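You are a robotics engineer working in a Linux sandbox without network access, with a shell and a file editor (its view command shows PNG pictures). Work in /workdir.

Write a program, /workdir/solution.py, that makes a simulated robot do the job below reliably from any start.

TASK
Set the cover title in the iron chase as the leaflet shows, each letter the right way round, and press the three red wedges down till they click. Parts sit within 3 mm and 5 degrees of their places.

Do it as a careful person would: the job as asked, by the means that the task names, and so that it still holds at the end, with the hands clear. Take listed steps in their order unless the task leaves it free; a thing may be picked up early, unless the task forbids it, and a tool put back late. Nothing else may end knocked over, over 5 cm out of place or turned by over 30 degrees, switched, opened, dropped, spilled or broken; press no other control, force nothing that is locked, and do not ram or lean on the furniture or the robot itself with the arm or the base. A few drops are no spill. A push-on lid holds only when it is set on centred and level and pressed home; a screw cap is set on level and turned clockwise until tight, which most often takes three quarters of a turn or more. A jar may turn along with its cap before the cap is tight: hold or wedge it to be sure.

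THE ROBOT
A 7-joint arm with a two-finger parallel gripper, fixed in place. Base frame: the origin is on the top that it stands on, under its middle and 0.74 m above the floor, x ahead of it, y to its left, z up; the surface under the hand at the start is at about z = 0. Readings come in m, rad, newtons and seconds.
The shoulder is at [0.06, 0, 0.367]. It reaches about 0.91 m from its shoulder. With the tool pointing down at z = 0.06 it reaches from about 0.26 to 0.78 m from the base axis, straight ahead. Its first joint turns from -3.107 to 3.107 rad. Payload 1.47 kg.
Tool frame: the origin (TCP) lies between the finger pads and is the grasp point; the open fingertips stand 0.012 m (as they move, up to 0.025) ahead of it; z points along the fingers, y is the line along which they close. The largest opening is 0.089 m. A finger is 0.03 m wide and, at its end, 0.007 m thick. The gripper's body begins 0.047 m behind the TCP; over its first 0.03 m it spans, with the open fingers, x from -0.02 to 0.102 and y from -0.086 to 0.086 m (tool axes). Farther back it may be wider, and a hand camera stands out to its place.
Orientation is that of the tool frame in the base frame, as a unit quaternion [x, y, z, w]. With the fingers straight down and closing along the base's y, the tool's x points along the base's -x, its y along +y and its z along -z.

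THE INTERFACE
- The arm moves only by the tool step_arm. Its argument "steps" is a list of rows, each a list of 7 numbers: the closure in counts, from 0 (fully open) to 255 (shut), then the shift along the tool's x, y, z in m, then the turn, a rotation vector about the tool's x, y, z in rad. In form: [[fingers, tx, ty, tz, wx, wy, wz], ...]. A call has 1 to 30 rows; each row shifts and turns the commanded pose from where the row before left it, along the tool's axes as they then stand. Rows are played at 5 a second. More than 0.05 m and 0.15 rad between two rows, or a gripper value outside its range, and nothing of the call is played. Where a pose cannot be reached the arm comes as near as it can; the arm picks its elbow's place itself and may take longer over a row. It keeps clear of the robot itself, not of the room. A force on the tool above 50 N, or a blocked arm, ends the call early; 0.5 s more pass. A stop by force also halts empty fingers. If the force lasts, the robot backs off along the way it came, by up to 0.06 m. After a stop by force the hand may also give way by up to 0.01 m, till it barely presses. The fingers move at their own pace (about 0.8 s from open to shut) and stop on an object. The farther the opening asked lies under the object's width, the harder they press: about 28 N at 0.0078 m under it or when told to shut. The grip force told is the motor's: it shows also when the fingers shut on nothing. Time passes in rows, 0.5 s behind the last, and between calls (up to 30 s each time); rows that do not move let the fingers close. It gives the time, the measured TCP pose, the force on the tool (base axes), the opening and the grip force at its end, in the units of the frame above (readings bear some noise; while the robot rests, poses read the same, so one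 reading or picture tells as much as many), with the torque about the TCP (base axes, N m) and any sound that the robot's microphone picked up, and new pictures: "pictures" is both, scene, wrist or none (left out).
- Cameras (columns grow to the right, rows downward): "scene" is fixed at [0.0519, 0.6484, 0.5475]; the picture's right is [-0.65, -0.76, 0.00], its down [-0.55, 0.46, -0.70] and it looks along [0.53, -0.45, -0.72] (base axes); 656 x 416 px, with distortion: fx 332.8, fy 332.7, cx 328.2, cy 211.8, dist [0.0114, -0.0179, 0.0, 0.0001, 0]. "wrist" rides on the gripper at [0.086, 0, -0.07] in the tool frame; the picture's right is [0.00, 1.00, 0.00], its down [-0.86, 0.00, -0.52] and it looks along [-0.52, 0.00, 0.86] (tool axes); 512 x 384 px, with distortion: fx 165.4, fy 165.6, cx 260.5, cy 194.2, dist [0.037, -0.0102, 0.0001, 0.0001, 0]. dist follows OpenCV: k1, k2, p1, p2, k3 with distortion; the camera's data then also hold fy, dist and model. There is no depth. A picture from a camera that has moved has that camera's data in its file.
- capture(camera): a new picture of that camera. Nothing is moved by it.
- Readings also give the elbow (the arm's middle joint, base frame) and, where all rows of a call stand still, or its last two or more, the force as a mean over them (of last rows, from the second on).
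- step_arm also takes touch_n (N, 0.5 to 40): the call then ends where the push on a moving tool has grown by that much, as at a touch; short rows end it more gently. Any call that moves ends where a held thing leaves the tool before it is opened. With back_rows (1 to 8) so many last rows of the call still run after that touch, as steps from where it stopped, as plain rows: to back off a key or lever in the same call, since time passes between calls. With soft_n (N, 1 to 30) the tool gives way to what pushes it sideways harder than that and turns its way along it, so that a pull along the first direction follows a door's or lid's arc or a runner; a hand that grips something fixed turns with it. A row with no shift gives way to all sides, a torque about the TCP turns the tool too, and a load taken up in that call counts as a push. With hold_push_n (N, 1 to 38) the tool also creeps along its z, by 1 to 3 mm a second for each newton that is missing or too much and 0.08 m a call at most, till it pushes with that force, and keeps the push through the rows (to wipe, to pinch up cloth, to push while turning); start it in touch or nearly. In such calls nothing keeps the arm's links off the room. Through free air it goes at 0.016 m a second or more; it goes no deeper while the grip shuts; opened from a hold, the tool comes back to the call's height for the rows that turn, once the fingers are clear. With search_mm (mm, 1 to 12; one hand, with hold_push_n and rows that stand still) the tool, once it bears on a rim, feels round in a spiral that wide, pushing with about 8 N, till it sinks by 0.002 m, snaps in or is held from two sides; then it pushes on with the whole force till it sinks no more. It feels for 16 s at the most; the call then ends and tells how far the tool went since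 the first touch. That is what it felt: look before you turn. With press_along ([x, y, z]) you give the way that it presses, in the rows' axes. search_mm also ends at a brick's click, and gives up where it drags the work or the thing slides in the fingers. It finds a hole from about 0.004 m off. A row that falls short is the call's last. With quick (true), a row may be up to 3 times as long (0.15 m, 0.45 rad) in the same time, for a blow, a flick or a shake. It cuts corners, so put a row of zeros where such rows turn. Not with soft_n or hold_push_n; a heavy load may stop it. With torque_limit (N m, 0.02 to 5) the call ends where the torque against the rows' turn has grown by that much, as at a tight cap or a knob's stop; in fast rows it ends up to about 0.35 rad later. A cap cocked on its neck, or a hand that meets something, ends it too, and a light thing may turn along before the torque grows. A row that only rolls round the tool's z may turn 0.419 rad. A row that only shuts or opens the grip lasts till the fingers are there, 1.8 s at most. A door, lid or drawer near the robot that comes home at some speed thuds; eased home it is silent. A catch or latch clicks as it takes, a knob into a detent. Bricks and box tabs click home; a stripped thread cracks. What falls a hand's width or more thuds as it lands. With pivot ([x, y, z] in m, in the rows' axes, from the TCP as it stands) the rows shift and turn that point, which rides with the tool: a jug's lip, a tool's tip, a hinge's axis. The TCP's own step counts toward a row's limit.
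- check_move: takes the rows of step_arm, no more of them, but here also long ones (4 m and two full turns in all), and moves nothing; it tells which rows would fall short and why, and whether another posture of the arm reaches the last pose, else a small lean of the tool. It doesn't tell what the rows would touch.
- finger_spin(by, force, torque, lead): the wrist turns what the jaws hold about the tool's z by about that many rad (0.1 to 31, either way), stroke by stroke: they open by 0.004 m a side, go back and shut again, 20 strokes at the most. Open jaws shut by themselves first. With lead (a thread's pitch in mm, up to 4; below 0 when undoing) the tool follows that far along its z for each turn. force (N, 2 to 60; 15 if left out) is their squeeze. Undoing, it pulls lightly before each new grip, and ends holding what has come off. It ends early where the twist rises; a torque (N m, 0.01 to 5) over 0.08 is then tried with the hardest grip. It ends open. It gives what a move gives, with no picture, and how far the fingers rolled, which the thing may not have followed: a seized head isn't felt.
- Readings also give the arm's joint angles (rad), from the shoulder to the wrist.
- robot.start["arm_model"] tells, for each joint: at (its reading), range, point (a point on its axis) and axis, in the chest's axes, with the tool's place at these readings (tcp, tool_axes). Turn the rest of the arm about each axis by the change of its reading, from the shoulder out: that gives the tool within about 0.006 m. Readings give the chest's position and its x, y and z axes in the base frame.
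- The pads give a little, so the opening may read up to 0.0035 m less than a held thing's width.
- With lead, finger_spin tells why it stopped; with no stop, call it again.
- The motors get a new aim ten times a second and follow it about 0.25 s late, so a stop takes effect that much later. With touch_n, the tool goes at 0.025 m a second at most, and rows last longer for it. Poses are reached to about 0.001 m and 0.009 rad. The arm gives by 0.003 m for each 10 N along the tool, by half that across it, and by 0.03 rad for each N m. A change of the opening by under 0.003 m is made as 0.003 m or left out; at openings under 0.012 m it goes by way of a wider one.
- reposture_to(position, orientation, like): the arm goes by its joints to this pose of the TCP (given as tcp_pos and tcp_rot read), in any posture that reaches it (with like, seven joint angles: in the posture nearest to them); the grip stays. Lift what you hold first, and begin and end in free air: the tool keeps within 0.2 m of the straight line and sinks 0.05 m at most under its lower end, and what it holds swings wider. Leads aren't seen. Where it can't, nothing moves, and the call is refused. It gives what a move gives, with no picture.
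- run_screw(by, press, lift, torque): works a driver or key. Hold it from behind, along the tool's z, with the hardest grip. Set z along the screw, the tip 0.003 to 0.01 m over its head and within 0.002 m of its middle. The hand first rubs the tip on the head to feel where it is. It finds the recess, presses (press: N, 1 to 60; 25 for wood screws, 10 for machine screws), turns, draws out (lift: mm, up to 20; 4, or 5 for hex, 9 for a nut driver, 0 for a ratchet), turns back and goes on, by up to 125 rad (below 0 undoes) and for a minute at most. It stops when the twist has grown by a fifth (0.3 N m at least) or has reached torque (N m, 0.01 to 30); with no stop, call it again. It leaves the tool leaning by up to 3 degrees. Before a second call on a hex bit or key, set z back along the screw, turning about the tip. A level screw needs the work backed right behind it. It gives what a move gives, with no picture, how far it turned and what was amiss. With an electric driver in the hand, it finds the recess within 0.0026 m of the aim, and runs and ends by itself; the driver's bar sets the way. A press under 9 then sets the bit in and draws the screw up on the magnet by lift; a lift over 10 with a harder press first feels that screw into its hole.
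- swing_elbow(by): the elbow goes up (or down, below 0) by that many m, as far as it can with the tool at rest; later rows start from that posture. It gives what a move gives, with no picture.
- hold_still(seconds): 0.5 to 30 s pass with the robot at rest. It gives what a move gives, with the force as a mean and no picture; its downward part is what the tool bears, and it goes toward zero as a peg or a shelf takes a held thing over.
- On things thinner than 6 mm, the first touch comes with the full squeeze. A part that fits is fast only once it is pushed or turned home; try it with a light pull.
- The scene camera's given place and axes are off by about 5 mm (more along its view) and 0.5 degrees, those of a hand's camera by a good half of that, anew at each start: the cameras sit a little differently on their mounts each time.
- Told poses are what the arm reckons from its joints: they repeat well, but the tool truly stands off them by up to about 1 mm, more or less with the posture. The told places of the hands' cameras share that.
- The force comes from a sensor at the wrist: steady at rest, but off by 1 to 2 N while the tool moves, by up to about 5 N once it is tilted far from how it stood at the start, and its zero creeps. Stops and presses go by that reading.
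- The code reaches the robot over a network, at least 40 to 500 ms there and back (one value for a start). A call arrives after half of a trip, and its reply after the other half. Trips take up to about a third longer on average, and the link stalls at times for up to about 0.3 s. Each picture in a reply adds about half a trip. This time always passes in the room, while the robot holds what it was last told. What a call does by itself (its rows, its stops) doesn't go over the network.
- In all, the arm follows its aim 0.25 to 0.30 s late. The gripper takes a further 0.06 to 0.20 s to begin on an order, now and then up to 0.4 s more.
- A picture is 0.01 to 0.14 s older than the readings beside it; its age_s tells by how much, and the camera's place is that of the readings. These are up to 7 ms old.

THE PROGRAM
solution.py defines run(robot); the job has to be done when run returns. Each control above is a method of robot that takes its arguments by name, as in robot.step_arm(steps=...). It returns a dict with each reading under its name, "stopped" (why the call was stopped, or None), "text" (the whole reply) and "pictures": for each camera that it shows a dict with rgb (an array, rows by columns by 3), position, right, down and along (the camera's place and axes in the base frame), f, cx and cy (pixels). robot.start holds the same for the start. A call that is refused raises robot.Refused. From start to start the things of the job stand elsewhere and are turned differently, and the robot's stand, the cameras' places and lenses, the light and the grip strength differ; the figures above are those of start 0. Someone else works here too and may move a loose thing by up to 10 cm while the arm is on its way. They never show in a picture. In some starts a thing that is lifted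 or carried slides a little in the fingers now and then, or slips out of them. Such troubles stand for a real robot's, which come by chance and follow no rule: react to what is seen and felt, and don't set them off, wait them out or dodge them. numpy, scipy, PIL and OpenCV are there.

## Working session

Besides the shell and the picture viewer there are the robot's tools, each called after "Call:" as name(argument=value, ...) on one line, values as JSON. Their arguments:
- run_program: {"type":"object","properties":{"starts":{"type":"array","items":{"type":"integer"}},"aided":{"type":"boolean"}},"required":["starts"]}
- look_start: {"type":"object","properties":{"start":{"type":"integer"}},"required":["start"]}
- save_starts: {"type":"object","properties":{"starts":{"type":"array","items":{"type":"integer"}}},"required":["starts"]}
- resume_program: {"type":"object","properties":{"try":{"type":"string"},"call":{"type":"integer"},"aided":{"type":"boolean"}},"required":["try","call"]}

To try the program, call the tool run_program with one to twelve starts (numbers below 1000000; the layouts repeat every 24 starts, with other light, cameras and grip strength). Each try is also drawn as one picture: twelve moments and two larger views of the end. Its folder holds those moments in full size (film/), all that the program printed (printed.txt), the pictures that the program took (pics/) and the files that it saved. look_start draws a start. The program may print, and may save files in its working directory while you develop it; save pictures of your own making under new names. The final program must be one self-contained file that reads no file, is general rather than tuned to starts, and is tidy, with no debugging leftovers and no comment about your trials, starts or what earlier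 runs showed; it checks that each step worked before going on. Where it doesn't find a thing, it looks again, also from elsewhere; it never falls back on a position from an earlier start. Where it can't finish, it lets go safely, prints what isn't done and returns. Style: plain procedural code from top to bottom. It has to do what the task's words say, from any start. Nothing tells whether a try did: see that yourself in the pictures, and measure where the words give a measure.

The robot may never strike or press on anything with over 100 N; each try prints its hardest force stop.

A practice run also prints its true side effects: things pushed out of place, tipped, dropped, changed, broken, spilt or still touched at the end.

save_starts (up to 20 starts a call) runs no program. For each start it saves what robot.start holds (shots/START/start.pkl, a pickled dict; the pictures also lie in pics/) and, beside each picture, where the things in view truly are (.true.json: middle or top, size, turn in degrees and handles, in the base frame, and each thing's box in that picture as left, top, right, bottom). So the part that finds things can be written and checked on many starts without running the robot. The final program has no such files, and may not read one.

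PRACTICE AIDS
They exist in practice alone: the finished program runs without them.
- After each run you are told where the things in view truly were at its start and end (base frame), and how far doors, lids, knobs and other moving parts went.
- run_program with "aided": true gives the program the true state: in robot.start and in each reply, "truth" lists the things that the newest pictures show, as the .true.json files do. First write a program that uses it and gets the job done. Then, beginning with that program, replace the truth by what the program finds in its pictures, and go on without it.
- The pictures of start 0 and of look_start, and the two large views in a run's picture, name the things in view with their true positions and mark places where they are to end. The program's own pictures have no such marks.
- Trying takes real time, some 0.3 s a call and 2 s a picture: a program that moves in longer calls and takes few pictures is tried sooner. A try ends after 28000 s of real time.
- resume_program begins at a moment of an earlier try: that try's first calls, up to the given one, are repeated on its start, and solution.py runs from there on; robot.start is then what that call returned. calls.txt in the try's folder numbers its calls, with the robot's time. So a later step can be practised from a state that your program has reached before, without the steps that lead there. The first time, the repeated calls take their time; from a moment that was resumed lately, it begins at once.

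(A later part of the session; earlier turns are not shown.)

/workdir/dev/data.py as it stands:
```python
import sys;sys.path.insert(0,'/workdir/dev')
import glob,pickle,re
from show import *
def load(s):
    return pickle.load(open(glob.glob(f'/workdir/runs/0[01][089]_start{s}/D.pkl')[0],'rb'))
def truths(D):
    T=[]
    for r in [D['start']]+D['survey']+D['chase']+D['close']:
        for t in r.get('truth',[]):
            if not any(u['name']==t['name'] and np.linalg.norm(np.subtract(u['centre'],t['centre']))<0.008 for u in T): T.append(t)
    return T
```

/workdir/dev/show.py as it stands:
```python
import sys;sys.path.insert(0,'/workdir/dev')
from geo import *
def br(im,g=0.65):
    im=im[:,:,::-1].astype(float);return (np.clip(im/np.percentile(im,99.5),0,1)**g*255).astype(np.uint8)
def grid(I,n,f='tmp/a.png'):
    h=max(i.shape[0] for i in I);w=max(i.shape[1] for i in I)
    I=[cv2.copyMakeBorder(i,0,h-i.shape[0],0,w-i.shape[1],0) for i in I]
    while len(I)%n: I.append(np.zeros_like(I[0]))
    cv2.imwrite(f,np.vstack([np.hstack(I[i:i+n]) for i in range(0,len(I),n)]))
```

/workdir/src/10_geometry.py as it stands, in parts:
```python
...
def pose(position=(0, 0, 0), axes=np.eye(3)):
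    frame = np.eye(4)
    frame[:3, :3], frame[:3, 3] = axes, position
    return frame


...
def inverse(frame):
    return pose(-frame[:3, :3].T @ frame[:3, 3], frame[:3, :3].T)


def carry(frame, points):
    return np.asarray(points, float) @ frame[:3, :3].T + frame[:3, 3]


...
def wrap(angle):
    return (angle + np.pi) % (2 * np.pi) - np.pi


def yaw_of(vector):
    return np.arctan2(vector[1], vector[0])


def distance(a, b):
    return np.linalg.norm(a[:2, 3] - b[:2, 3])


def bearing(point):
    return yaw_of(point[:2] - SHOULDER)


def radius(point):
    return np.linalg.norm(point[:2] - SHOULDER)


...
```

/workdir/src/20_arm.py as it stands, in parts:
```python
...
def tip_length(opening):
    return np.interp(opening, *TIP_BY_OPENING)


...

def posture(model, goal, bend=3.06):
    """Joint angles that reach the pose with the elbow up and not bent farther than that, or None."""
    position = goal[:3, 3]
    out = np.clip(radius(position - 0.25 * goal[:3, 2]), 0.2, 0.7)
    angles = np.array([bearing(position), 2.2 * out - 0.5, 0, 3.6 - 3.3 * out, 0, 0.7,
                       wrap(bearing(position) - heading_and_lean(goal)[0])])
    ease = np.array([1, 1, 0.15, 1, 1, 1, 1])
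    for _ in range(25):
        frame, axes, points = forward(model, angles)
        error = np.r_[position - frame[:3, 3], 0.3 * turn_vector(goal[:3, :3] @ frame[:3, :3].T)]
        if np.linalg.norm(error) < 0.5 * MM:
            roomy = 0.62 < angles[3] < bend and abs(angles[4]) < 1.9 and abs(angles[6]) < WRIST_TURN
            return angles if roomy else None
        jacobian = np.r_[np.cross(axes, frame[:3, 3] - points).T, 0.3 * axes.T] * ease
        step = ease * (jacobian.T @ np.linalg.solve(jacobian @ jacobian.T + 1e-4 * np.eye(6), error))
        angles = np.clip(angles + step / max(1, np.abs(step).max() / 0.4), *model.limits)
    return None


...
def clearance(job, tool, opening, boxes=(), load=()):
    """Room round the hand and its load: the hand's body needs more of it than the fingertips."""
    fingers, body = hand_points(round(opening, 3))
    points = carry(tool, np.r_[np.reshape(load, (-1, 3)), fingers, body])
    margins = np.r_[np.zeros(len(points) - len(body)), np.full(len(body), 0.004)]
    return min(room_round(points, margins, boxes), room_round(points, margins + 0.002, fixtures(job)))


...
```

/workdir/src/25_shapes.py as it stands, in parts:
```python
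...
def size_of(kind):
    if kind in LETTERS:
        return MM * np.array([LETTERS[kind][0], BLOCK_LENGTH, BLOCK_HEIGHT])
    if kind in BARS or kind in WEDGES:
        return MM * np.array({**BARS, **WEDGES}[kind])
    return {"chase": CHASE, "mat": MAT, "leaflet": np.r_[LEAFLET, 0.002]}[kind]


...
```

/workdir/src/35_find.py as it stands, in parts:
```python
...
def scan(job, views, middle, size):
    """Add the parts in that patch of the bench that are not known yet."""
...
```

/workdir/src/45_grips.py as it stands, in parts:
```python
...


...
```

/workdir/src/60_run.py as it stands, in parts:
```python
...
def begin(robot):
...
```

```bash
    if unaccounted(job, STOCK):
        scan(job, views, middle, size)


def identify(job, thing):
    """Read a block that does not show its face upwards, from all sides."""
    spot = thing.frame[:3, 3]
    views = look(job, [(spot, 0.14, -0.02, bearing(spot) + swerve, 0.2) for swerve in (-2.3, -0.8, 0.8, 2.3)])
    forget(job, thing)
    kinds = unaccounted(job, LETTERS)
    found = recognise(job, views, upright(LETTERS) + lying(kinds), spot, np.arange(0, 2 * np.pi, np.pi / 12), 0.008,
                      job.things)
    if found:
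        found.examined = True
        job.things.append(found)


def identify_all(job):
    for thing in list(job.things):
        if thing.kind in LETTERS and thing.read < LEGIBLE and not thing.examined and not in_chase(job, thing):
            identify(job, thing)


def sweep(job):
    """Pictures of the whole mat, from close enough to read the letters."""
    spots = [carry(job.mat, (along, across * (-1) ** i, 0.025))
             for i, along in enumerate((-0.42, -0.25, -0.08, 0.08, 0.25, 0.42)) for across in (0.09, -0.09)]
    spots = min(spots, spots[::-1], key=lambda order: np.linalg.norm(order[0] - job.aim[:3, 3]))
    return photographs(job, [(spot, 0.22, 0.05, bearing(spot)) for spot in spots])


def calibrate(job, replies):
    """Find how the camera sits on the hand: seen from all sides, the chase has to show in one place."""
    spot = job.chase[:3, 3]
    replies = replies + photographs(job, [(spot, 0.17, 0.05, bearing(spot) + swerve, 0.2) for swerve in (-2.1, 0, 2.1)])
    views = [view_of(job, reply) for reply in replies
             if np.linalg.norm(reply["pictures"]["wrist"]["position"][:2] - spot[:2]) < 0.22]
    job.chase = fit(views, form_of("chase", 0.004), job.chase, level_prior(CHASE_LEVEL), fixtures(job),
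                    spreads=(4, 3, 2, 2, 1.2, 1.2, 0.7, 0.7, 0.5, 0.5), mount=job.mount)
    return replies, all(chase_match(job, [view], job.chase)[1] > CHASE_MATCH for view in views[-3:])


def survey(job):
    """Find the mat, the leaflet, the chase and the parts."""
    scene = view_of(job, job.robot.start, "scene")
    job.mat = find_mat([scene])
    find_leaflet(job, [scene])
    unfold(job)
    for _ in range(3):
        job.chase, job.mount = None, np.eye(4)
        replies = sweep(job)
        views = [view_of(job, reply) for reply in replies]
        refit_mat(job, views)
        job.tint = tint_of(job, views)
        job.chase = find_chase(job, views)
        replies, sure = calibrate(job, replies)
        if sure:
            views = [view_of(job, reply) for reply in replies]
            refit_mat(job, views)
            find_leaflet(job, views)
            scan(job, views, job.mat[:3, 3], MAT[:2] + 0.24)
            identify_all(job)
            return
    raise Trouble("the chase was not found")


def look_round(job, spot):
    """Look at the surroundings of a spot from two sides."""
    spot = np.r_[spot[:2], 0.02]
    views = look(job, [(spot, 0.19, 0.09), (spot, 0.19, 0.0, bearing(spot) + 1.0)])
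    if views and distance(pose(spot), job.chase) < 0.2:
        follow_chase(job, views)
    review(job, views, spot)
    identify_all(job)


def survey_again(job):
    views = [view_of(job, reply) for reply in sweep(job)]
    try:
        follow_chase(job, views_on(job, views, job.chase[:3, 3], 4))
    except Trouble:
        move_chase(job, find_chase(job, views))
    review(job, views, job.mat[:3, 3], MAT[:2] + 0.4)
    identify_all(job)
E
cat > src/45_grips.py <<'E'


# ---------------------------------------------------------------- the places in the chase

def slot_for(kind, place, aside, across, depth, slide=0.0, pushes=(), yaw=0.0):
    """Where a part belongs, how far aside it is set down, how it is held for that and which ways it is pushed."""
    place = flat(*place, CHASE[2] / 2 - BED[2] + size_of(kind)[2] / 2, yaw)
    return Record(kind=kind, place=place, entry=shifted(place, MM * np.r_[aside, 0]), across=across, depth=depth * MM,
                  slide=slide * MM, pushes=[np.array(way, float) for way in pushes], tries=0, clicked=False)


def lay_out():
    """The slots in the leaflet's order. Parts go in with room for the fingers and are then pushed home."""
    left, top = -BED[0] / 2, BED[1] / 2
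    leftwards, upwards = (-1, 0, 0), (0, 1, 0)
    slots, y = [], top
    for bar, line in zip(("long bar", "thin strip"), LINES):
        length, width, _ = size_of(bar)
        slots.append(slot_for(bar, (left + length / 2, y - width / 2), (2, -13.5), 1, 12, pushes=[upwards]))
        x, y = left, y - width - BLOCK_LENGTH * MM
        for letter in line:
            width, length, _ = size_of(letter)
            slots.append(slot_for(letter, (x + width / 2, y + length / 2), (10.5, -2.5), 0, 15, -1.5, [leftwards]))
            x += width
    length, width, _ = size_of("long bar")
    slots.append(slot_for("long bar", (left + length / 2, y - width / 2), (30, -6), 1, 12, 51.5, [leftwards, upwards]))
    x, y = left + length, y - width
    length, width, _ = size_of("side bar")
    slots.append(slot_for("side bar", (x + width / 2, top - length / 2), (5, -17), 1, 6.5, -50, [upwards, leftwards],
                          np.pi / 2))
    for first, second in (RIBS[:2], RIBS[2:4]):
        slots.append(slot_for("short wedge", ((first[0] + second[0]) / 2, (y - top) / 2), (0, -0.5), 0, 7.5, -8.5))
    slots.append(slot_for("long wedge", ((x + width - left) / 2, (RIBS[4][1] + RIBS[5][1]) / 2), (0.5, 0), 0, 7.5, -8.5,
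                          yaw=np.pi / 2))
    return slots


def miss_of(job, thing, slot):
    """How far a part is off the slot: along the chase's axes, and by what angle."""
    frame = inverse(job.chase) @ thing.frame
    angle = min(np.linalg.norm(turn_vector(frame[:3, :3] @ same @ slot.place[:3, :3].T)) for same in likenesses(thing.kind))
    return frame[:3, 3] - slot.place[:3, 3], angle


def part_in(job, slot):
    """The part that stands in the slot or on the way that it is pushed along, or None."""
    aside = slot.entry[:3, 3] - slot.place[:3, 3]
    for thing in job.things:
        if thing.kind == slot.kind and thing is not job.held:
            miss, angle = miss_of(job, thing, slot)
            if (np.abs(miss - aside / 2) < np.abs(aside) / 2 + 0.004).all() and angle < 0.25:
                return thing
    return None


def push_due(job, thing, slot):
    """The way in which a part in its slot still has to be pushed, or None."""
    miss, angle = miss_of(job, thing, slot)
    for way in slot.pushes:
        if -miss @ way > 0.002:
            return way
    return slot.pushes[-1] if slot.pushes and angle > 0.07 else None


# ---------------------------------------------------------------- choosing grips

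def way_in(job, thing, hold):
    """How the open hand gets to that grip on the part: its opening and the poses before it; None if it can't."""
    tool, width = thing.frame @ hold, np.abs(hold[:3, 1]) @ size_of(thing.kind)
    if clearance(job, tool, width, obstacles(job, thing)) < 1.5 * MM or posture(job.model, tool) is None:
        return None
    boxes = obstacles(job)
    height = max(CARRY_HEIGHT, carry(thing.frame, hull_of(thing.kind))[:, 2].max() + 0.052)
    for spare, out in product((0.014, 0.008), (UP - tool[:3, 1] * tool[2, 1], -tool[:3, 2])):
        path = [shifted(tool, back * out) for back in (0, 0.01, 0.02, 0.03)]
        path.append(shifted(path[-1], max(0, height - path[-1][2, 3]) * UP))
        if all(clearance(job, frame, width + spare, boxes) > 2 * MM for frame in path) \
                and posture(job.model, path[-1]) is not None:
            return Record(hold=hold, width=width, opening=width + spare, tool=tool, back=path[-2], hover=path[-1])
    return None


def hover_over(tool):
    return shifted(tool, max(0.03, CARRY_HEIGHT - tool[2, 3]) * UP)


def setting_grip(job, thing, slot):
    """A grip with which the part can go straight into the slot, or None."""
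    size, options = size_of(thing.kind), []
    for less, same, sign in product((0, 0.003), likenesses(thing.kind), (1, -1)):
        if (thing.frame[:3, :3] @ same)[2, 2] < 0.85 or less > slot.depth / 3:
            continue
        closing = sign * np.eye(3)[slot.across]
        seat = pose(slot.slide * np.eye(3)[1 - slot.across] + (size[2] / 2 - slot.depth + less + tip_length(size[slot.across])) * UP,
                    np.c_[np.cross(UP, closing), closing, -UP])
        goal = job.chase @ slot.entry @ seat
        ends = [posture(job.model, frame) for frame in (thing.frame @ pose(axes=same) @ seat, goal, hover_over(goal))]
        if all(angles is not None for angles in ends) and clearance(job, goal, size[slot.across]) > 2 * MM:
            options.append((less, max(abs(angles[6]) for angles in ends), same, seat))
    for _, _, same, seat in sorted(options, key=lambda option: option[:2]):
        grip = way_in(job, thing, pose(axes=same) @ seat)
        if grip:
            grip.same = same
            return grip
    return None


def turns_left(kind, up):
    """How often a part that has this direction up must be turned over in the hand to be upright."""
    if max((same @ up)[2] for same in likenesses(kind)) > 0.9:
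        return 0
    across = np.abs(np.cross(up, UP))
    return 1 if across.max() > 0.5 and across @ size_of(kind) < 0.06 else 2


def pad_points(kind, across):
    """Points on the faces of a part that the pads press on, and the area that each stands for."""
    low, high = -size_of(kind) / 2, size_of(kind) / 2
    if across != 2 and kind in LETTERS:
        high[2] -= RELIEF
    if across != 2 and kind in WEDGES:
        low[2] = high[2] - WEDGE_SHOULDER
    ticks = [[0.0] if axis == across else np.arange(low[axis] + MM, high[axis], 2 * MM) for axis in range(3)]
    return np.array(list(product(*ticks))), (2 * MM) ** 2


def turning_grips(thing):
    """Grips on a part, each with the way up in which it can put the part down again; the best first."""
    size, axes, grips = size_of(thing.kind), thing.frame[:3, :3], []
    corners, body = hull_of(thing.kind) @ axes.T, hand_points(0.03)[1]
    for across, sign, lean, up in product(range(3), (1, -1), np.radians(np.arange(-60, 61, 15)), ups_of(thing.kind)):
        closing = sign * axes[:, across]
        if size[across] > 0.06 or abs(closing[2]) > 0.55 or abs(up[across]) > 0.1 or axes[2] @ up < -0.5:
            continue
        along = np.cross(closing, UP) / np.linalg.norm(np.cross(closing, UP))
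        rising = np.cross(along, closing)
        fingers = turn(lean * closing) @ -rising
        tool, laid = np.c_[np.cross(closing, fingers), closing, fingers], turn(swing(axes @ up, UP))
        slant = np.arccos(np.clip(-(laid @ fingers)[2], -1, 1))
        if slant > 1.1:
            continue
        tips = corners_of((FINGER_WIDTH, size[across] + 2 * FINGER_THICKNESS + 0.01, 1e-6)) @ tool.T
        pads, cell = pad_points(thing.kind, across)
        extent, best = (corners @ along).max(), []
        for gap, slide in product((0.003, 0.007), np.arange(-extent - 0.01, extent + 0.011, 0.002 + 0.03 * (extent - 0.01))):
            lift = max(corners[:, 2].min() + gap, corners[:, 2].max() - 0.024) - tips[:, 2].min()
            tip = slide * along + lift / rising[2] * rising
            middle = tip - tip_length(size[across]) * fingers
            ground_level = (corners @ laid[2]).min()
            low = ((tip + tips) @ laid[2]).min() - ground_level
            if low < 0.002 or (body @ (laid @ tool)[2]).min() + middle @ laid[2] < ground_level + 0.006:
                continue
            local = (pads @ axes.T - tip) @ tool
            area = cell * ((np.abs(local[:, 0]) < FINGER_WIDTH / 2) & (local[:, 2] < 0) & (local[:, 2] > -0.03)).sum()
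            if area > 25 * MM ** 2:
                cost = 1e-4 / area + 0.3 * (abs(lean) + slant) + 8 * abs(slide) + 0.001 / min(gap, low)
                best.append((cost, pose(axes.T @ middle, axes.T @ tool)))
        best.sort(key=lambda option: option[0])
        grips += [Record(left=turns_left(thing.kind, up), cost=cost, hold=hold, axes=laid @ axes,
                         family=(across, sign, lean, *up)) for cost, hold in best[:6] + best[6::4]]
    return sorted(grips, key=lambda grip: (grip.left, grip.cost))


def free_spots(job, thing):
    """Roomy spots on the mat where the arm is at its ease, the best first."""
    points = carry(job.mat, list(product(np.arange(-0.39, 0.4, 0.015), np.arange(-0.12, 0.11, 0.015), [0.015])))
    boxes = [box_of(other) for other in others_than(job, thing)] + [(job.chase, CHASE)]
    room = np.min([gap_to_box(points, frame, size) for frame, size in boxes], axis=0)
    worth = np.minimum(room, 0.045 + size_of(thing.kind).max() / 2) \
        - 0.2 * np.abs(np.linalg.norm(points[:, :2] - SHOULDER, axis=1) - 0.47) \
        - 0.1 * np.abs(carry(inverse(job.mat), points)[:, 1] + 0.02) \
        - 0.05 * np.linalg.norm(points - thing.frame[:3, 3], axis=1)
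    spots = []
    for point in points[np.argsort(-worth)]:
        if len(spots) < 6 and all(np.linalg.norm(point - spot) > 0.05 for spot in spots):
            spots.append(point)
    return spots


def can_go_on(job, thing, slot):
    """Whether the part, lying so, can be set in the slot or be turned nearer to upright."""
    left = turns_left(thing.kind, up_of(thing.kind, thing.frame[:3, :3]))
    if left == 0:
        return setting_grip(job, thing, slot) is not None
    onward = {grip.family: grip for grip in turning_grips(thing)[::-1] if grip.left < left}
    return any(way_in(job, thing, grip.hold) for grip in onward.values())


def putting_place(job, thing, hold, axes, slot):
    """Where on the mat the part, held so, can be put down with those axes or turned from them; None if nowhere."""
    size = size_of(thing.kind)
    heading = heading_and_lean(pose(axes=axes) @ hold)[0] - bearing(thing.frame[:3, 3])
    swerves = sorted(np.arange(0, 2 * np.pi, np.pi / 6), key=lambda swerve: abs(wrap(swerve)) + abs(wrap(heading + swerve)))
    for spot, swerve in product(free_spots(job, thing), swerves):
        turned = turn((0, 0, swerve + bearing(spot) - bearing(thing.frame[:3, 3]))) @ axes
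        put = Record(kind=thing.kind, frame=pose((*spot[:2], MAT[2] + height_of(thing.kind, turned)), turned))
        then = Record(**{**vars(job), "things": others_than(job, thing) + [put], "held": None})
        outline = carry(put.frame, lattice(-size / 2, size / 2, 0.008))
        if within(job.mat, MAT - 0.02, outline).all() and not within(job.chase, CHASE, outline).any() \
                and room_round(outline + 0.008 * UP, np.zeros(len(outline)), obstacles(then, put)[1:]) > 0.0135:
            grip = way_in(then, put, hold)
            if grip and (slot is None or can_go_on(then, put, slot)):
                return grip
    return None


def staging_grip(job, thing, slot):
    """A grip with which the part can be put down at a handier place, upright if it can be, or None."""
    tried = set()
    for option in turning_grips(thing):
        grip = option.family not in tried and way_in(job, thing, option.hold)
        if grip:
            tried.add(option.family)
            grip.put = putting_place(job, thing, option.hold, option.axes, slot)
            if grip.put:
                return grip
    return None


def push_poses(job, thing, slot, way):
    """The opening, and the tool's poses from and to which a finger's back pushes the part home."""
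    ahead, size = job.chase[:3, :3] @ way, size_of(thing.kind)
    rear = (carry(thing.frame, hull_of(thing.kind)) @ ahead).min()
    home = (carry(job.chase @ slot.place, hull_of(thing.kind)) @ ahead).min() + 0.6 * MM
    options = []
    for opening, height, gap, aside, sign in product((0, 0.04), (0.0075, 0.0138), (0.003, 0.0015),
                                                     (0, 0.004, -0.004, 0.008, -0.008), (1, -1)):
        axes = np.c_[np.cross(UP, sign * ahead), sign * ahead, -UP]
        middle = thing.frame[:3, 3] + aside * np.cross(UP, ahead)
        middle[2] = floor_height(job) + height + tip_length(opening)
        start, end = (pose(middle + (face - opening / 2 - FINGER_THICKNESS - middle @ ahead) * ahead, axes)
                      for face in (rear - gap, home))
        wrist = abs(wrap(bearing(middle) - yaw_of(axes[:, 0])))
        if wrist < WRIST_TURN:
            room = min(clearance(job, start, opening, obstacles(job, thing)), gap,
                       clearance(job, end, opening, obstacles(job, thing)), 0.003)
            cost = -room + 0.02 * opening + 0.25 * height + 0.03 * abs(aside) \
                + 2e-4 * abs(wrap(yaw_of(axes[:, 0]) - yaw_of(job.aim[:3, 0])))
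            options.append((cost, room, opening, start, end))
    for _, room, opening, start, end in sorted(options, key=lambda option: option[0]):
        if room > 0.5 * MM and posture(job.model, start) is not None:
            return opening, start, end
    raise Trouble(f"there is no room to push {name_of(thing.kind)}")
E
cat > src/50_hand.py <<'E'


# ---------------------------------------------------------------- handling the parts

def name_of(kind):
    return "a flower block" if kind == "*" else f"the letter {kind}" if kind in LETTERS else f"the {kind}"


def refresh(job, views, thing):
    """Measure a part anew in the pictures; it has to show in the last of them."""
    found = seek_again(job, views, thing, 0.03 if thing.kind in BARS else 0.008)
    if found and thing.kind in LETTERS and found.frame[2, 2] > 0.85:
        level = turn(tilt_of(thing.kind, found.frame)) @ found.frame[:3, :3]
        readings = [(legibility(views, kind, found.frame @ flat(0, 0, 0, yaw)), kind, yaw)
                    for kind in LETTERS for yaw in (0, np.pi)]
        read, kind, yaw = max(readings)
        if read > found.read + 0.02:
            found = appraise(job, views, kind, found.frame @ flat(0, 0, 0, yaw), others_than(job, thing))
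    if not found or not appraise(job, views[-1:], found.kind, found.frame, others_than(job, thing)).real:
        job.doubt = thing.frame[:3, 3]
        forget(job, thing)
        raise Trouble(f"{name_of(thing.kind)} is not where it was")
    kind, thing.kind, thing.frame = thing.kind, found.kind, found.frame
    if kind != found.kind:
        raise Trouble(f"{name_of(kind)} was misread")


def inspect(job, thing):
    """Look at a part and its neighbours from above."""
    top = np.r_[thing.frame[:2, 3], carry(thing.frame, hull_of(thing.kind))[:, 2].max()]
    views = look(job, [(top, top[2] + (0.15 if thing.kind in BARS else 0.12), 0.085)])
    if not views:
        raise Trouble(f"{name_of(thing.kind)} can't be looked at")
    if distance(thing.frame, job.chase) < 0.14:
        follow_chase(job, views)
    refresh(job, views, thing)
    review(job, views, top, (0.3, 0.3), thing)
    return views


def check_hold(job):
    """Raise if the part is no longer between the fingers."""
    width = np.abs(job.hold[:3, 1]) @ size_of(job.held.kind)
    if not width - 0.0045 < job.reply["opening"] < width + 0.004:
        raise Trouble(f"{name_of(job.held.kind)} is not in the grip as it should be")


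def pick(job, thing, views, choose):
    """Take the part with the grip that choose() gives, after a last look from over it."""
    grip = choose()
    for _ in range(3):
        if grip is None:
            break
        travel(job, grip.hover, grip.opening, picture=True)
        views = views[:1] + [view_of(job, job.reply)]
        refresh(job, views, thing)
        again = way_in(job, thing, grip.hold)
        if again and distance(again.hover, grip.hover) < 0.008:
            vars(grip).update(vars(again))
            take(job, thing, grip)
            return grip
        grip = choose()
    raise Trouble(f"there is no way to grip {name_of(thing.kind)}")


def take(job, thing, grip):
    job.doubt = thing.frame[:3, 3]
    if move(job, [leg(grip.back, grip.opening, 0.005), leg(grip.tool, step=0.003)], touch=5):
        move(job, [leg(grip.back, step=0.008, rest=0), leg(grip.hover)])
        raise Trouble(f"the fingers met something beside {name_of(thing.kind)}")
    set_fingers(job, 0.0)
    job.hold = inverse(thing.frame) @ job.tool
    job.hold[:3, :3] = job.hold[:3, :3] @ turn(swing([0, 1, 0], job.hold[:3, :3].T @ grip.hold[:3, 1]))
    job.hold[:3, 3] -= grip.hold[:3, 1] * (grip.hold[:3, 1] @ job.hold[:3, 3])
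    job.held = thing
    try:
        check_hold(job)
    except Trouble:
        job.held = None
        set_fingers(job, max(grip.opening, job.reply["opening"] + 0.008))
        move(job, [leg(grip.back, step=0.008, rest=0), leg(grip.hover)])
        raise
    move(job, [leg(grip.back, step=0.006, rest=0), leg(grip.hover, step=0.015)])
    check_hold(job)


def held_prior(tool, expected):
    """A part may slide and swivel between the pads, but not across them."""
    axes = block_diag(tool[:3, :3], tool[:3, :3])
    firmness = axes @ np.diag([1e6, 1e8, 1e6, 1e5, 2e3, 1e5]) @ axes.T
    return lambda frame: (np.r_[expected[:3, 3] - frame[:3, 3], turn_vector(expected[:3, :3] @ frame[:3, :3].T)], firmness)


def measure_hold(job, view):
    """See how the part sits in the fingers."""
    kind, tool = job.held.kind, job.tool
    form, pad = form_of(kind, 0.002), pose(tip_length(job.reply["opening"]) * UP - 0.006 * UP)
    guesses = [tool @ pad @ pose((x, 0, z), turn((0, swivel, 0))) @ inverse(pad) @ inverse(job.hold)
               for x, z, swivel in product(np.arange(-0.009, 0.0091, 0.003), np.arange(-0.003, 0.0091, 0.003),
                                           np.arange(-0.3, 0.31, 0.1))]
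    results = []
    for guess in [job.held.frame] + [frame for _, frame in search([view], form, np.array(guesses), 0, MM)[:4]]:
        frame = fit([view], form, guess, held_prior(tool, guess), spreads=(1.5, 1.0, 0.7, 0.5))
        match, seen = support([view], form, frame)
        results.append(((match - 0.3) * seen * (0.8 if results else 1), frame))
    job.held.frame = max(results, key=lambda result: result[0])[1]
    job.hold = inverse(job.held.frame) @ tool


def lower(job, goal):
    """Bring the held part down till it bears, and tell how far above the goal that is."""
    over = shifted(goal, min(0.026, job.aim[2, 3] - goal[2, 3]) * UP)
    move(job, [leg(over, step=0.005), leg(shifted(goal, 0.003 * UP), step=0.003, rest=0),
               leg(shifted(goal, -0.003 * UP), step=0.0008, rest=0)], touch=3.5)
    check_hold(job)
    return job.tool[2, 3] - goal[2, 3]


def let_go(job, opening):
    thing, job.held = job.held, None
    level = turn(tilt_of(thing.kind, thing.frame)) @ thing.frame[:3, :3]
    thing.frame = pose((*thing.frame[:2, 3], ground(job, thing.frame[:3, 3]) + height_of(thing.kind, level)), level)
    set_fingers(job, opening)


def put_down(job, place):
    """Put the held part on the mat, at the place that was planned for it."""
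    frame = place.tool @ inverse(place.hold)
    travel(job, place.hover, picture=True)
    check_hold(job)
    view = view_of(job, job.reply)
    measure_hold(job, view)
    review(job, [view], frame[:3, 3], (0.25, 0.25))
    put = Record(kind=job.held.kind, frame=frame)
    place = way_in(Record(**{**vars(job), "things": job.things + [put]}), put, job.hold) or place
    job.doubt = frame[:3, 3]
    if lower(job, place.tool) > 0.008:
        raise Trouble(f"{name_of(put.kind)} met something on the way down")
    let_go(job, place.opening)
    move(job, [leg(place.back, step=0.005, rest=0), leg(place.hover, step=0.015)])


def stage(job, thing, views, slot):
    """Move a part to a free spot, turning it nearer to upright on the way."""
    put_down(job, pick(job, thing, views, lambda: staging_grip(job, thing, slot)).put)


def set_in(job, thing, views, slot):
    """Carry a part to its slot and set it down there."""
    same = pose(axes=pick(job, thing, views, lambda: setting_grip(job, thing, slot)).same)
    thing.frame, job.hold = thing.frame @ same, inverse(same) @ job.hold
    for _ in range(3):
        travel(job, hover_over(job.chase @ slot.entry @ job.hold), picture=True)
        check_hold(job)
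        view = view_of(job, job.reply)
        measure_hold(job, view)
        follow_chase(job, [view])
        review(job, [view], job.chase[:3, 3], (0.25, 0.25))
        goal = job.chase @ slot.entry @ job.hold
        if distance(goal, job.aim) > 0.008:
            continue
        job.doubt = goal[:3, 3]
        if lower(job, goal) < 0.005:
            let_go(job, max(size_of(thing.kind)[slot.across] + 0.003, 0.0125))
            rise(job)
            return
        rise(job)
    raise Trouble(f"{name_of(thing.kind)} does not go into its place")


def push(job, thing, slot, way):
    """Slide a part home with the back of a finger."""
    opening, start, end = push_poses(job, thing, slot, way)
    travel(job, hover_over(start), opening)
    job.doubt = start[:3, 3]
    if move(job, [leg(shifted(start, 0.018 * UP), step=0.005), leg(start, step=0.003)], touch=4):
        raise Trouble(f"the fingers met something behind {name_of(thing.kind)}")
    ahead = job.chase[:3, :3] @ way
    near = shifted(end, -min(0.003, distance(start, end)) * ahead)
    move(job, [leg(near, step=0.002, rest=0), leg(end, step=0.0007)], touch=3.5)
    face = job.tool[:3, 3] @ ahead + opening / 2 + FINGER_THICKNESS
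    thing.frame = shifted(thing.frame, max(0, face - (carry(thing.frame, hull_of(thing.kind)) @ ahead).min()) * ahead)
    clear = shifted(job.aim, -0.0015 * ahead)
    move(job, [leg(clear, rest=0), leg(hover_over(clear), step=0.008)])


def look_at_slot(job, slot):
    spot = (job.chase @ slot.place)[:3, 3]
    views = look(job, [(spot, 0.15, 0.075)])
    if views:
        follow_chase(job, views)
        review(job, views, job.chase[:3, 3], (0.25, 0.25))


def press(job, thing, slot):
    """Press a wedge down with the shut fingers till it clicks."""
    top = carry(thing.frame, size_of(thing.kind) / 2 * UP)
    headings = yaw_of((job.chase @ slot.place)[:3, 0]) + np.array([0, np.pi, np.pi / 2, -np.pi / 2])
    tools = [pose(top + tip_length(0) * UP, tool_axes(heading)) for heading in headings]
    tool = next((tool for tool in tools if posture(job.model, tool) is not None and clearance(job, tool, 0) > 2 * MM), None)
    if tool is None:
        raise Trouble(f"{name_of(thing.kind)} can't be reached")
    travel(job, hover_over(tool), 0.0)
    job.doubt, clicks = top, job.clicks
    move(job, [leg(shifted(tool, 0.008 * UP), step=0.005), leg(shifted(tool, -0.002 * UP), step=0.001)], touch=3)
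    for force in (20, 38):
        if job.clicks == clicks:
            reply = job.robot.step_arm(steps=[[255, 0, 0, 0, 0, 0, 0]] * 15, hold_push_n=force, pictures="none")
            take_reply(job, reply, shifted(tool_pose(reply), -0.3 * MM * force * UP))
    slot.clicked = job.clicks > clicks
    move(job, [leg(hover_over(tool), step=0.005)])
E
cat > src/60_run.py <<'E'


# ---------------------------------------------------------------- the job

def begin(robot):
    start, arm = robot.start, robot.start["arm_model"]
    axis = np.array(arm["axis"])
    model = Record(chest=np.array(start["chest position"]), axis=axis / np.linalg.norm(axis, axis=1)[:, None],
                   point=np.array(arm["point"]), at=np.array(arm["at"]), limits=np.array(arm["range"]).T,
                   tool=pose(arm["tcp"], Rotation.from_matrix(np.array(arm["tool_axes"]).T).as_matrix()))
    return Record(robot=robot, model=model, reply=start, tool=tool_pose(start), aim=tool_pose(start), opening=WIDE,
                  mount=np.eye(4), mat=None, leaflet=None, tint=None, chase=None, things=[], slots=lay_out(),
                  held=None, hold=None, doubt=None, clicks=0)


def is_set(job, slot):
    thing = part_in(job, slot)
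    return thing is not None and push_due(job, thing, slot) is None


def loose_part(job, slot):
    """The handiest part of the slot's kind that is not in a slot of its own."""
    placed = [part_in(job, other) for other in job.slots]
    parts = [thing for thing in job.things if thing.kind == slot.kind and not any(thing is one for one in placed)]
    return min(parts, key=lambda thing: distance(thing.frame, job.chase), default=None)


def stray_part(job):
    """A part that lies in the chase but in no slot, or None."""
    placed = [part_in(job, slot) for slot in job.slots]
    return next((thing for thing in job.things if in_chase(job, thing) and not any(thing is one for one in placed)), None)


def advance(job, slot):
    """Take the next step towards filling the slot."""
    thing = part_in(job, slot)
    if thing is not None:
        push(job, thing, slot, push_due(job, thing, slot))
        look_at_slot(job, slot)
        return
    thing = stray_part(job) or loose_part(job, slot)
    if thing is None:
        survey_again(job)
        return
    views = inspect(job, thing)
    if thing.kind != slot.kind:
        stage(job, thing, views, None)
    elif setting_grip(job, thing, slot) is None:
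        stage(job, thing, views, slot)
    else:
        clicks = job.clicks
        set_in(job, thing, views, slot)
        slot.clicked = job.clicks > clicks
        for way in slot.pushes:
            push(job, thing, slot, way)
        look_at_slot(job, slot)


def free_hand(job):
    """After trouble: put down what is still held, and note where a lost part may lie."""
    take_reply(job, job.robot.hold_still(seconds=0.5), job.aim)
    if job.held is not None and job.reply["opening"] < 0.003:
        job.doubt = job.held.frame[:3, 3]
        forget(job, job.held)
        job.held = None
    rise(job)
    if job.held is not None:
        thing = job.held
        level = turn(tilt_of(thing.kind, thing.frame)) @ thing.frame[:3, :3]
        place = putting_place(job, thing, job.hold, level, None)
        if place is None:
            raise Trouble(f"there is no free spot for {name_of(thing.kind)}")
        put_down(job, place)


def recover(job):
    for _ in range(4):
        try:
            free_hand(job)
            if job.doubt is not None:
                look_round(job, job.doubt)
            job.doubt = None
            return
        except Trouble:
            job.doubt = None if job.held is None else job.doubt
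    raise Trouble("the hand can't be freed")


def set_form(job):
    """Fill the slots in their order, then press the wedges."""
    while True:
        slot = next((slot for slot in job.slots if not is_set(job, slot)), None)
        wedge = next((slot for slot in job.slots if slot.kind in WEDGES and not slot.clicked), None)
        if slot is None and wedge is None:
            return
        due = slot or wedge
        due.tries += 1
        if due.tries > 12:
            raise Trouble(f"{name_of(due.kind)} could not be got into its place")
        try:
            if slot:
                advance(job, slot)
            else:
                press(job, part_in(job, wedge), wedge)
        except Trouble:
            recover(job)


def run(robot):
    job = begin(robot)
    try:
        survey(job)
        set_form(job)
        look_round(job, job.chase[:3, 3])
    except Trouble as trouble:
        print(f"Stopped: {trouble}.")
E
python - <<'E'
def sub(f,a,b):
    s=open(f).read();assert s.count(a)>=1,(f,a);open(f,'w').write(s.replace(a,b))
sub('/workdir/src/00_head.py','RIB = np','CHASE_LEVEL, CHASE_MATCH = 0.0135, 0.45\nRIB = np')
f='/workdir/src/35_find.py'
sub(f,'real=real, merit=merit)','real=real, merit=merit, examined=False)')
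sub(f,'    level = MAT[2] + CHASE[2] / 2\n','')
sub(f,'flat(*spot[:2], level, yaw','flat(*spot[:2], CHASE_LEVEL, yaw')
sub(f,'level_prior(level), spreads=(3, 2, 1.2)','level_prior(CHASE_LEVEL), spreads=(3, 2, 1.2)')
f='/workdir/src/40_look.py'
sub(f,'def review(job, views, middle, size=(0.4, 0.4)):','def review(job, views, middle, size=(0.4, 0.4), left_out=None):')
sub(f,'if thing is job.held or not near or','if thing is job.held or thing is left_out or not near or')
E
cat > tmp/p1.py <<'E'
import sys;sys.path.insert(0,'dev')
from env import *
from multiprocessing import Pool
S=pickle.load(open('tmp/scan.pkl','rb'))
def one(s):
    D=load(s);job=begin(Record(start=D['start']));job.mat,job.leaflet,job.tint,job.chase,job.things=S[s]
    out=[];t0=time.time()
    for i,slot in enumerate(job.slots):
        thing=loose_part(job,slot);msg=''
        for k in range(5):
            g=setting_grip(job,thing,slot)
            if g: break
            t=time.time();g=staging_grip(job,thing,slot)
            if not g: msg+=' NOSTAGE r%.2f'%radius(thing.frame[:3,3]);break
            sl=lambda T:np.degrees(np.arccos(-T[2,2]))
            msg+=' stage(r%.2f up%s lean %.0f/%.0f %.1fs)'%(radius(thing.frame[:3,3]),np.round(thing.frame[2,:3],1),sl(g.tool),sl(g.put.tool),time.time()-t)
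            thing.frame=g.put.tool@inverse(g.hold)
        thing.frame=job.chase@slot.entry
        if g and hasattr(g,'same'):
            goal=thing.frame@pose(axes=g.same).T@g.hold;job.aim=goal
            c=clearance(job,goal,g.width+0.003,obstacles(job,thing))
            if c<0.001 and s==24: msg+=' placeclear %.1f'%(c*1e3)
        for way in slot.pushes:
            try:
                o,a,b=push_poses(job,thing,slot,way)
                if s==24: msg+=' push(o%.2f h%.1f side %.0f)'%(o,(a[2,3]-tip_length(o)-0.009)*1e3,np.cross(job.chase[:3,:3]@way,a[:3,3]-thing.frame[:3,3])[2]*1e3)
            except Trouble as e: msg+=' NOPUSH'
            m=miss_of(job,thing,slot)[0];thing.frame=shifted(thing.frame,job.chase[:3,:3]@way*(-m@way))
            for other in job.slots[:i]:
                p=part_in(job,other)
                if way[1] or slot.kind=='side bar':
                    m=miss_of(job,p,other)[0];p.frame=shifted(p.frame,job.chase[:3,:3]@way*(-m@way))
        if msg: out.append(f'   {slot.kind}:{msg}')
    return f'layout {s-24} {time.time()-t0:.0f}s\n'+'\n'.join(out)
if __name__=='__main__':
    with Pool(2) as p:
        for m in p.imap(one,[int(a) for a in sys.argv[1:]] or range(24,48)): print(m,flush=True)
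E
export OMP_NUM_THREADS=1 OPENBLAS_NUM_THREADS=1; time python tmp/p1.py 24 25
```

```text
layout 0 25s
   long bar: stage(r0.22 up[-0. -0.  1.] lean 0/0 1.3s) push(o0.00 h7.5 side -0)
   N: push(o0.00 h7.5 side 4)
   E: push(o0.00 h7.5 side 4)
   D: push(o0.00 h7.5 side 4)
   R: push(o0.00 h7.5 side 4)
   A: push(o0.00 h7.5 side 4)
   G: push(o0.00 h7.5 side 8)
   thin strip: placeclear -1.1 push(o0.00 h13.8 side 0)
   *: push(o0.00 h7.5 side 4)
   Y: push(o0.00 h7.5 side 4)
   R: push(o0.00 h7.5 side 4)
   A: push(o0.00 h7.5 side 4)
   I: placeclear 0.9 push(o0.00 h7.5 side 4)
   D: stage(r0.70 up[-0.1 -0.1  1. ] lean 8/8 0.3s) push(o0.00 h7.5 side 4)
   *: placeclear 0.9 push(o0.00 h13.8 side 0)
   long bar: push(o0.00 h13.8 side 8) push(o0.00 h13.8 side 0)
   side bar: placeclear -0.6 push(o0.00 h13.8 side -4) push(o0.04 h7.5 side -0)
   short wedge: NOSTAGE r0.44
   short wedge: placeclear 0.2
   long wedge: placeclear 0.5
layout 1 9s
   long bar: stage(r0.21 up[-0.  0.  1.] lean 0/0 0.6s)
   G: stage(r0.72 up[-0.  0.  1.] lean 0/0 0.1s)
   Y: stage(r0.59 up[ 1. -0.  0.] lean 60/30 0.2s)
   A: stage(r0.75 up[ 0. -0.  1.] lean 15/15 0.6s)
   D: stage(r0.77 up[0. 0. 1.] lean 15/15 0.8s)
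   side bar: stage(r0.26 up[ 0. -0.  1.] lean 0/0 0.2s)
   long wedge: stage(r0.18 up[-0. -0.  1.] lean 15/15 0.2s)
real	0m25.396s
user	0m33.959s
sys	0m0.103s
```

```bash
cd /workdir && python - <<'E'
def sub(f,a,b):
    s=open(f).read();assert s.count(a)>=1,(f,a);open(f,'w').write(s.replace(a,b))
f='/workdir/src/45_grips.py'
sub(f,'(2, -13.5), 1, 12, pushes','(2, -17), 1, 11, pushes')
sub(f,'product((0, 0.04), (0.0075, 0.0138)','product((0, 0.05), (0.0075, 0.0138)')
sub(f,'0.02 * opening + 0.25 * height','0.016 * opening + 0.4 * height')
E
cat > tmp/p2.py <<'E'
import sys;sys.path.insert(0,'dev')
from env import *
S=pickle.load(open('tmp/scan.pkl','rb'))
s=24
D=load(s);job=begin(Record(start=D['start']));job.mat,job.leaflet,job.tint,job.chase,job.things=S[s]
for t in job.things:
    if t.kind in WEDGES:
        print(t.kind,carry(inverse(job.mat),t.frame[:3,3])*1e3,t.frame[2,:3],np.degrees(yaw_of((inverse(job.mat)@t.frame)[:3,0])),sorted((round(distance(t.frame,o.frame)*1e3),o.kind) for o in job.things)[1:3])
        G=turning_grips(t);print(len(G),sum(way_in(job,t,g.hold) is not None for g in G[:40]),setting_grip(job,t,job.slots[17]) is not None)
print(carry(inverse(job.mat),job.leaflet[:3,3]))
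E
python tmp/p2.py
```

```text
short wedge [395.76  31.58  15.86] [ 0. -0.  1.] 14.123104881858502 [(88, 'side bar'), (108, 'long bar')]
604 35 False
short wedge [326.64 157.71  16.03] [ 0. -0.  1.] 24.480851883333145 [(92, 'side bar'), (105, 'long bar')]
604 35 False
long wedge [359.64 -85.23  15.74] [-0. -0.  1.] 7.244466909806389 [(122, 'short wedge'), (136, 'long bar')]
687 26 False
[0.   0.18 0.  ]
```

```bash
cd /workdir && cat > tmp/p2.py <<'E'
import sys;sys.path.insert(0,'dev')
from env import *
S=pickle.load(open('tmp/scan.pkl','rb'))
for s in range(24,48):
  D=load(s);job=begin(Record(start=D['start']));job.mat,job.leaflet,job.tint,job.chase,job.things=S[s]
  msg='';rmin=1;q4=0
  for i,slot in enumerate(job.slots):
    size=size_of(slot.kind);res=[]
    for sign in (1,-1):
        closing = sign * np.eye(3)[slot.across]
        seat = pose(slot.slide * np.eye(3)[1 - slot.across] + (size[2] / 2 - slot.depth + tip_length(size[slot.across])) * UP,np.c_[np.cross(UP, closing), closing, -UP])
        goal = job.chase @ slot.entry @ seat
        a,b=posture(job.model,goal),posture(job.model,hover_over(goal));c=clearance(job,goal,size[slot.across])
        res.append((a is not None,b is not None,round(c*1e3),round(wrap(bearing(goal[:3,3])-yaw_of(goal[:3,0])),1)))
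        rmin=min(rmin,radius(goal[:3,3]));q4=max(q4,b[3] if b is not None else 0)
    if not any(a and b and c>2 for a,b,c,_ in res): msg+=f'\n   {i} {slot.kind} r {radius(goal[:3,3]):.3f} {res}'
  print(s-24,'rmin %.3f q4 %.2f'%(rmin,q4),msg)
print(job.model.limits)
E
python tmp/p2.py
```

```text
0 rmin 0.235 q4 2.97 
   17 short wedge r 0.235 [(True, False, 19, np.float64(-0.2)), (False, False, 13, np.float64(2.9))]
1 rmin 0.294 q4 2.87 
2 rmin 0.226 q4 3.05 
   16 side bar r 0.226 [(True, False, -15, np.float64(-2.4)), (True, False, 18, np.float64(0.7))]
3 rmin 0.295 q4 2.86 
4 rmin 0.256 q4 2.99 
5 rmin 0.296 q4 2.86 
6 rmin 0.239 q4 3.05 
7 rmin 0.244 q4 3.03 
8 rmin 0.295 q4 2.86 
9 rmin 0.274 q4 2.93 
10 rmin 0.263 q4 2.97 
11 rmin 0.228 q4 3.04 
   16 side bar r 0.228 [(True, False, -15, np.float64(-2.4)), (True, False, 18, np.float64(0.7))]
12 rmin 0.267 q4 2.95 
13 rmin 0.286 q4 2.89 
14 rmin 0.299 q4 2.85 
15 rmin 0.223 q4 3.05 
   16 side bar r 0.223 [(True, False, -6, np.float64(-2.5)), (True, False, 18, np.float64(0.6))]
16 rmin 0.267 q4 2.95 
17 rmin 0.251 q4 3.01 
18 rmin 0.249 q4 3.01 
19 rmin 0.329 q4 2.75 
20 rmin 0.294 q4 2.86 
21 rmin 0.229 q4 3.03 
   16 side bar r 0.229 [(True, False, 18, np.float64(-2.5)), (True, False, 18, np.float64(0.6))]
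22 rmin 0.318 q4 2.79 
23 rmin 0.334 q4 2.73 
[[-3.05 -2.02 -3.05 -0.05 -3.05 -1.66 -3.05]
 [ 3.05  2.06  3.05  3.16  3.05  3.11  3.05]]
```

```bash
cd /workdir && sed -i 's/bend=3.06/bend=3.13/' src/20_arm.py && export OMP_NUM_THREADS=1 OPENBLAS_NUM_THREADS=1; time python tmp/p1.py | grep -v "push(" | cut -c1-250
```

```text
layout 0 4s
   short wedge: placeclear 0.2
   short wedge: placeclear 0.2
   long wedge: placeclear 0.5
layout 1 8s
   G: stage(r0.72 up[-0.  0.  1.] lean 0/0 0.1s)
   Y: stage(r0.59 up[ 1. -0.  0.] lean 60/30 0.1s)
   A: stage(r0.75 up[ 0. -0.  1.] lean 15/15 0.6s)
   D: stage(r0.77 up[0. 0. 1.] lean 15/15 0.8s)
   side bar: stage(r0.26 up[ 0. -0.  1.] lean 0/0 0.2s)
   long wedge: stage(r0.18 up[-0. -0.  1.] lean 15/15 0.2s)
layout 2 7s
   long bar: stage(r0.19 up[-0. -0.  1.] lean 15/15 1.4s)
   *: stage(r0.25 up[-0.  0.  1.] lean 0/0 0.1s)
layout 3 7s
   E: stage(r0.70 up[-0.  -0.2  1. ] lean 3/13 0.3s)
   Y: stage(r0.77 up[ 0. -0.  1.] lean 15/15 0.3s)
   A: stage(r0.76 up[-0.  0.  1.] lean 15/15 0.3s)
   I: stage(r0.78 up[-0.  0.  1.] lean 30/30 0.6s)
   side bar: stage(r0.16 up[-0.  0.  1.] lean 15/15 0.2s)
   short wedge: stage(r0.31 up[-0.   1.   0.3] lean 15/60 0.2s)
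   long wedge: stage(r0.27 up[0.  1.  0.3] lean 15/60 0.2s)
layout 4 7s
   R: stage(r0.71 up[-0.1 -0.3  1. ] lean 3/17 0.4s)
   D: stage(r0.75 up[-0.  0.  1.] lean 15/15 0.5s)
   *: stage(r0.78 up[-1. -0.  0.] lean 60/30 0.1s)
   side bar: stage(r0.22 up[-0. -0.  1.] lean 0/0 0.1s)
layout 5 8s
   E: stage(r0.79 up[0. 0. 1.] lean 30/30 0.8s)
   G: stage(r0.75 up[-0.  0.  1.] lean 15/15 0.3s)
   *: stage(r0.76 up[-1. -0.  0.] lean 15/15 0.8s) stage(r0.51 up[-1.  0.  0.] lean 60/30 0.1s)
   side bar: stage(r0.20 up[-0. -0.  1.] lean 0/0 0.6s)
   short wedge: stage(r0.45 up[-0.   1.   0.3] lean 15/60 0.2s)
layout 6 6s
   side bar: NOSTAGE r0.25
layout 7 6s
   long bar: stage(r0.19 up[-0. -0.  1.] lean 15/15 0.5s)
layout 8 6s
   A: stage(r0.72 up[-0. -0.  1.] lean 0/0 0.3s)
layout 9 8s
   Y: stage(r0.78 up[0. 0. 1.] lean 30/30 1.2s)
   A: stage(r0.76 up[ 1. -0.  0.] lean 15/15 0.7s) stage(r0.49 up[1. 0. 0.] lean 30/60 0.3s)
   D: stage(r0.75 up[-0.  0.  1.] lean 15/15 0.4s)
layout 10 7s
   I: stage(r0.72 up[0. 0. 1.] lean 15/15 0.2s)
   D: stage(r0.75 up[ 0. -0.  1.] lean 15/15 0.6s)
   long bar: stage(r0.15 up[-0. -0.  1.] lean 30/30 0.6s)
layout 11 7s
   *: stage(r0.61 up[-0.  -0.2  1. ] lean 14/2 0.2s)
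   R: stage(r0.72 up[ 0. -0.  1.] lean 0/0 0.2s)
   side bar: stage(r0.18 up[ 0. -0.  1.] lean 15/15 0.3s)
layout 12 7s
   N: stage(r0.75 up[0. 0. 1.] lean 15/15 0.4s)
   G: stage(r0.72 up[ 0. -0.  1.] lean 15/15 0.3s)
   *: stage(r0.73 up[ 0. -0.  1.] lean 15/15 0.2s)
   side bar: stage(r0.18 up[ 0. -0.  1.] lean 15/15 0.3s)
layout 13 8s
   R: stage(r0.65 up[-1.  0.  0.] lean 30/60 0.3s)
   Y: stage(r0.74 up[ 0. -0.  1.] lean 15/15 0.4s)
   R: stage(r0.81 up[ 0. -0.  1.] lean 30/30 0.9s)
   long wedge: stage(r0.28 up[-0.   1.   0.3] lean 15/60 0.1s)
layout 14 7s
   Y: stage(r0.74 up[-0.  0.  1.] lean 15/15 0.4s)
   R: stage(r0.77 up[ 0. -0.  1.] lean 15/15 0.6s)
   A: stage(r0.72 up[0. 0. 1.] lean 0/0 0.2s)
   long wedge: stage(r0.18 up[-0.  0.  1.] lean 15/15 0.3s)
layout 15 8s
   long bar: NOSTAGE r0.26
   G: stage(r0.52 up[1. 0. 0.] lean 30/60 0.2s)
   long bar: stage(r0.46 up[0. 1. 0.] lean 30/60 0.8s) stage(r0.46 up[ 1. -0. -0.] lean 30/60 0.3s)
layout 16 11s
   N: stage(r0.19 up[ 0. -0.  1.] lean 15/15 0.3s)
   E: stage(r0.42 up[ 0. -0.  1.] lean 0/0 0.2s)
   A: stage(r0.36 up[ 0. -0.  1.] lean 0/0 0.2s)
   *: stage(r0.13 up[-1.  0. -0.] lean 30/30 4.6s) stage(r0.51 up[-1. -0. -0.] lean 60/30 0.2s)
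   R: stage(r0.17 up[ 0. -0.  1.] lean 30/30 0.4s)
   I: stage(r0.12 up[-0.  0.  1.] lean 30/31 1.0s)
layout 17 13s
   G: stage(r0.76 up[ 0. -0.  1.] lean 15/15 0.6s)
   I: stage(r0.71 up[-1.  0. -0.] lean 15/15 2.1s) stage(r0.50 up[-1. -0.  0.] lean 60/30 0.2s)
   *: stage(r0.66 up[-0.2 -0.3  1. ] lean 17/31 0.2s)
   long bar: NOSTAGE r0.45
   side bar: stage(r0.19 up[ 0. -0.  1.] lean 15/15 0.8s)
   long wedge: stage(r0.21 up[-0. -0.  1.] lean 0/0 0.5s)
layout 18 9s
   D: stage(r0.49 up[0. 0. 1.] lean 0/0 0.2s)
   G: stage(r0.72 up[-0.  -0.1  1. ] lean 15/23 0.5s)
   R: stage(r0.75 up[-1.  0. -0.] lean 15/15 0.5s) stage(r0.47 up[-1. -0.  0.] lean 60/30 0.2s)
   *: stage(r0.73 up[-0. -0.  1.] lean 15/15 0.3s)
   long wedge: stage(r0.19 up[-0.  0.  1.] lean 15/15 0.5s)
layout 19 8s
   E: stage(r0.72 up[0. 0. 1.] lean 15/15 0.3s)
   G: stage(r0.77 up[-0. -0.  1.] lean 15/15 0.4s)
   *: stage(r0.52 up[0. 0. 1.] lean 15/15 0.2s)
   Y: stage(r0.77 up[ 0. -0.  1.] lean 15/15 0.6s)
   A: stage(r0.73 up[ 0. -0.  1.] lean 15/15 0.4s)
layout 20 7s
   A: stage(r0.49 up[-0.  0.  1.] lean 0/0 0.2s)
   thin strip: stage(r0.45 up[-0.  1.  0.] lean 0/0 0.4s) stage(r0.37 up[-0.  1.  0.] lean 30/60 0.4s) stage(r0.50 up[-1.  0. -0.] lean 30/60 0.2s)
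layout 21 7s

layout 22 9s
   long bar: NOSTAGE r0.18
   R: stage(r0.64 up[-0.  0.  1.] lean 0/0 0.2s)
   A: stage(r0.72 up[ 0. -0.  1.] lean 0/0 0.2s)
   R: stage(r0.81 up[ 0. -0.  1.] lean 30/30 1.0s)
   A: stage(r0.74 up[-0. -0.  1.] lean 15/15 0.6s)
   I: stage(r0.62 up[-1.  0. -0.] lean 0/0 1.2s) stage(r0.52 up[-1. -0. -0.] lean 60/30 0.2s)
layout 23 11s
   R: stage(r0.73 up[0. 0. 1.] lean 15/15 0.7s)
   G: stage(r0.79 up[ 0. -0.  1.] lean 30/30 1.1s)
   R: stage(r0.83 up[ 0. -0.  1.] lean 60/60 2.3s)
   I: stage(r0.76 up[-0.1  0.2  1. ] lean 17/26 0.4s)
   D: stage(r0.72 up[0. 0. 1.] lean 0/0 0.3s)
real	1m37.852s
user	3m5.073s
sys	0m0.172s
```

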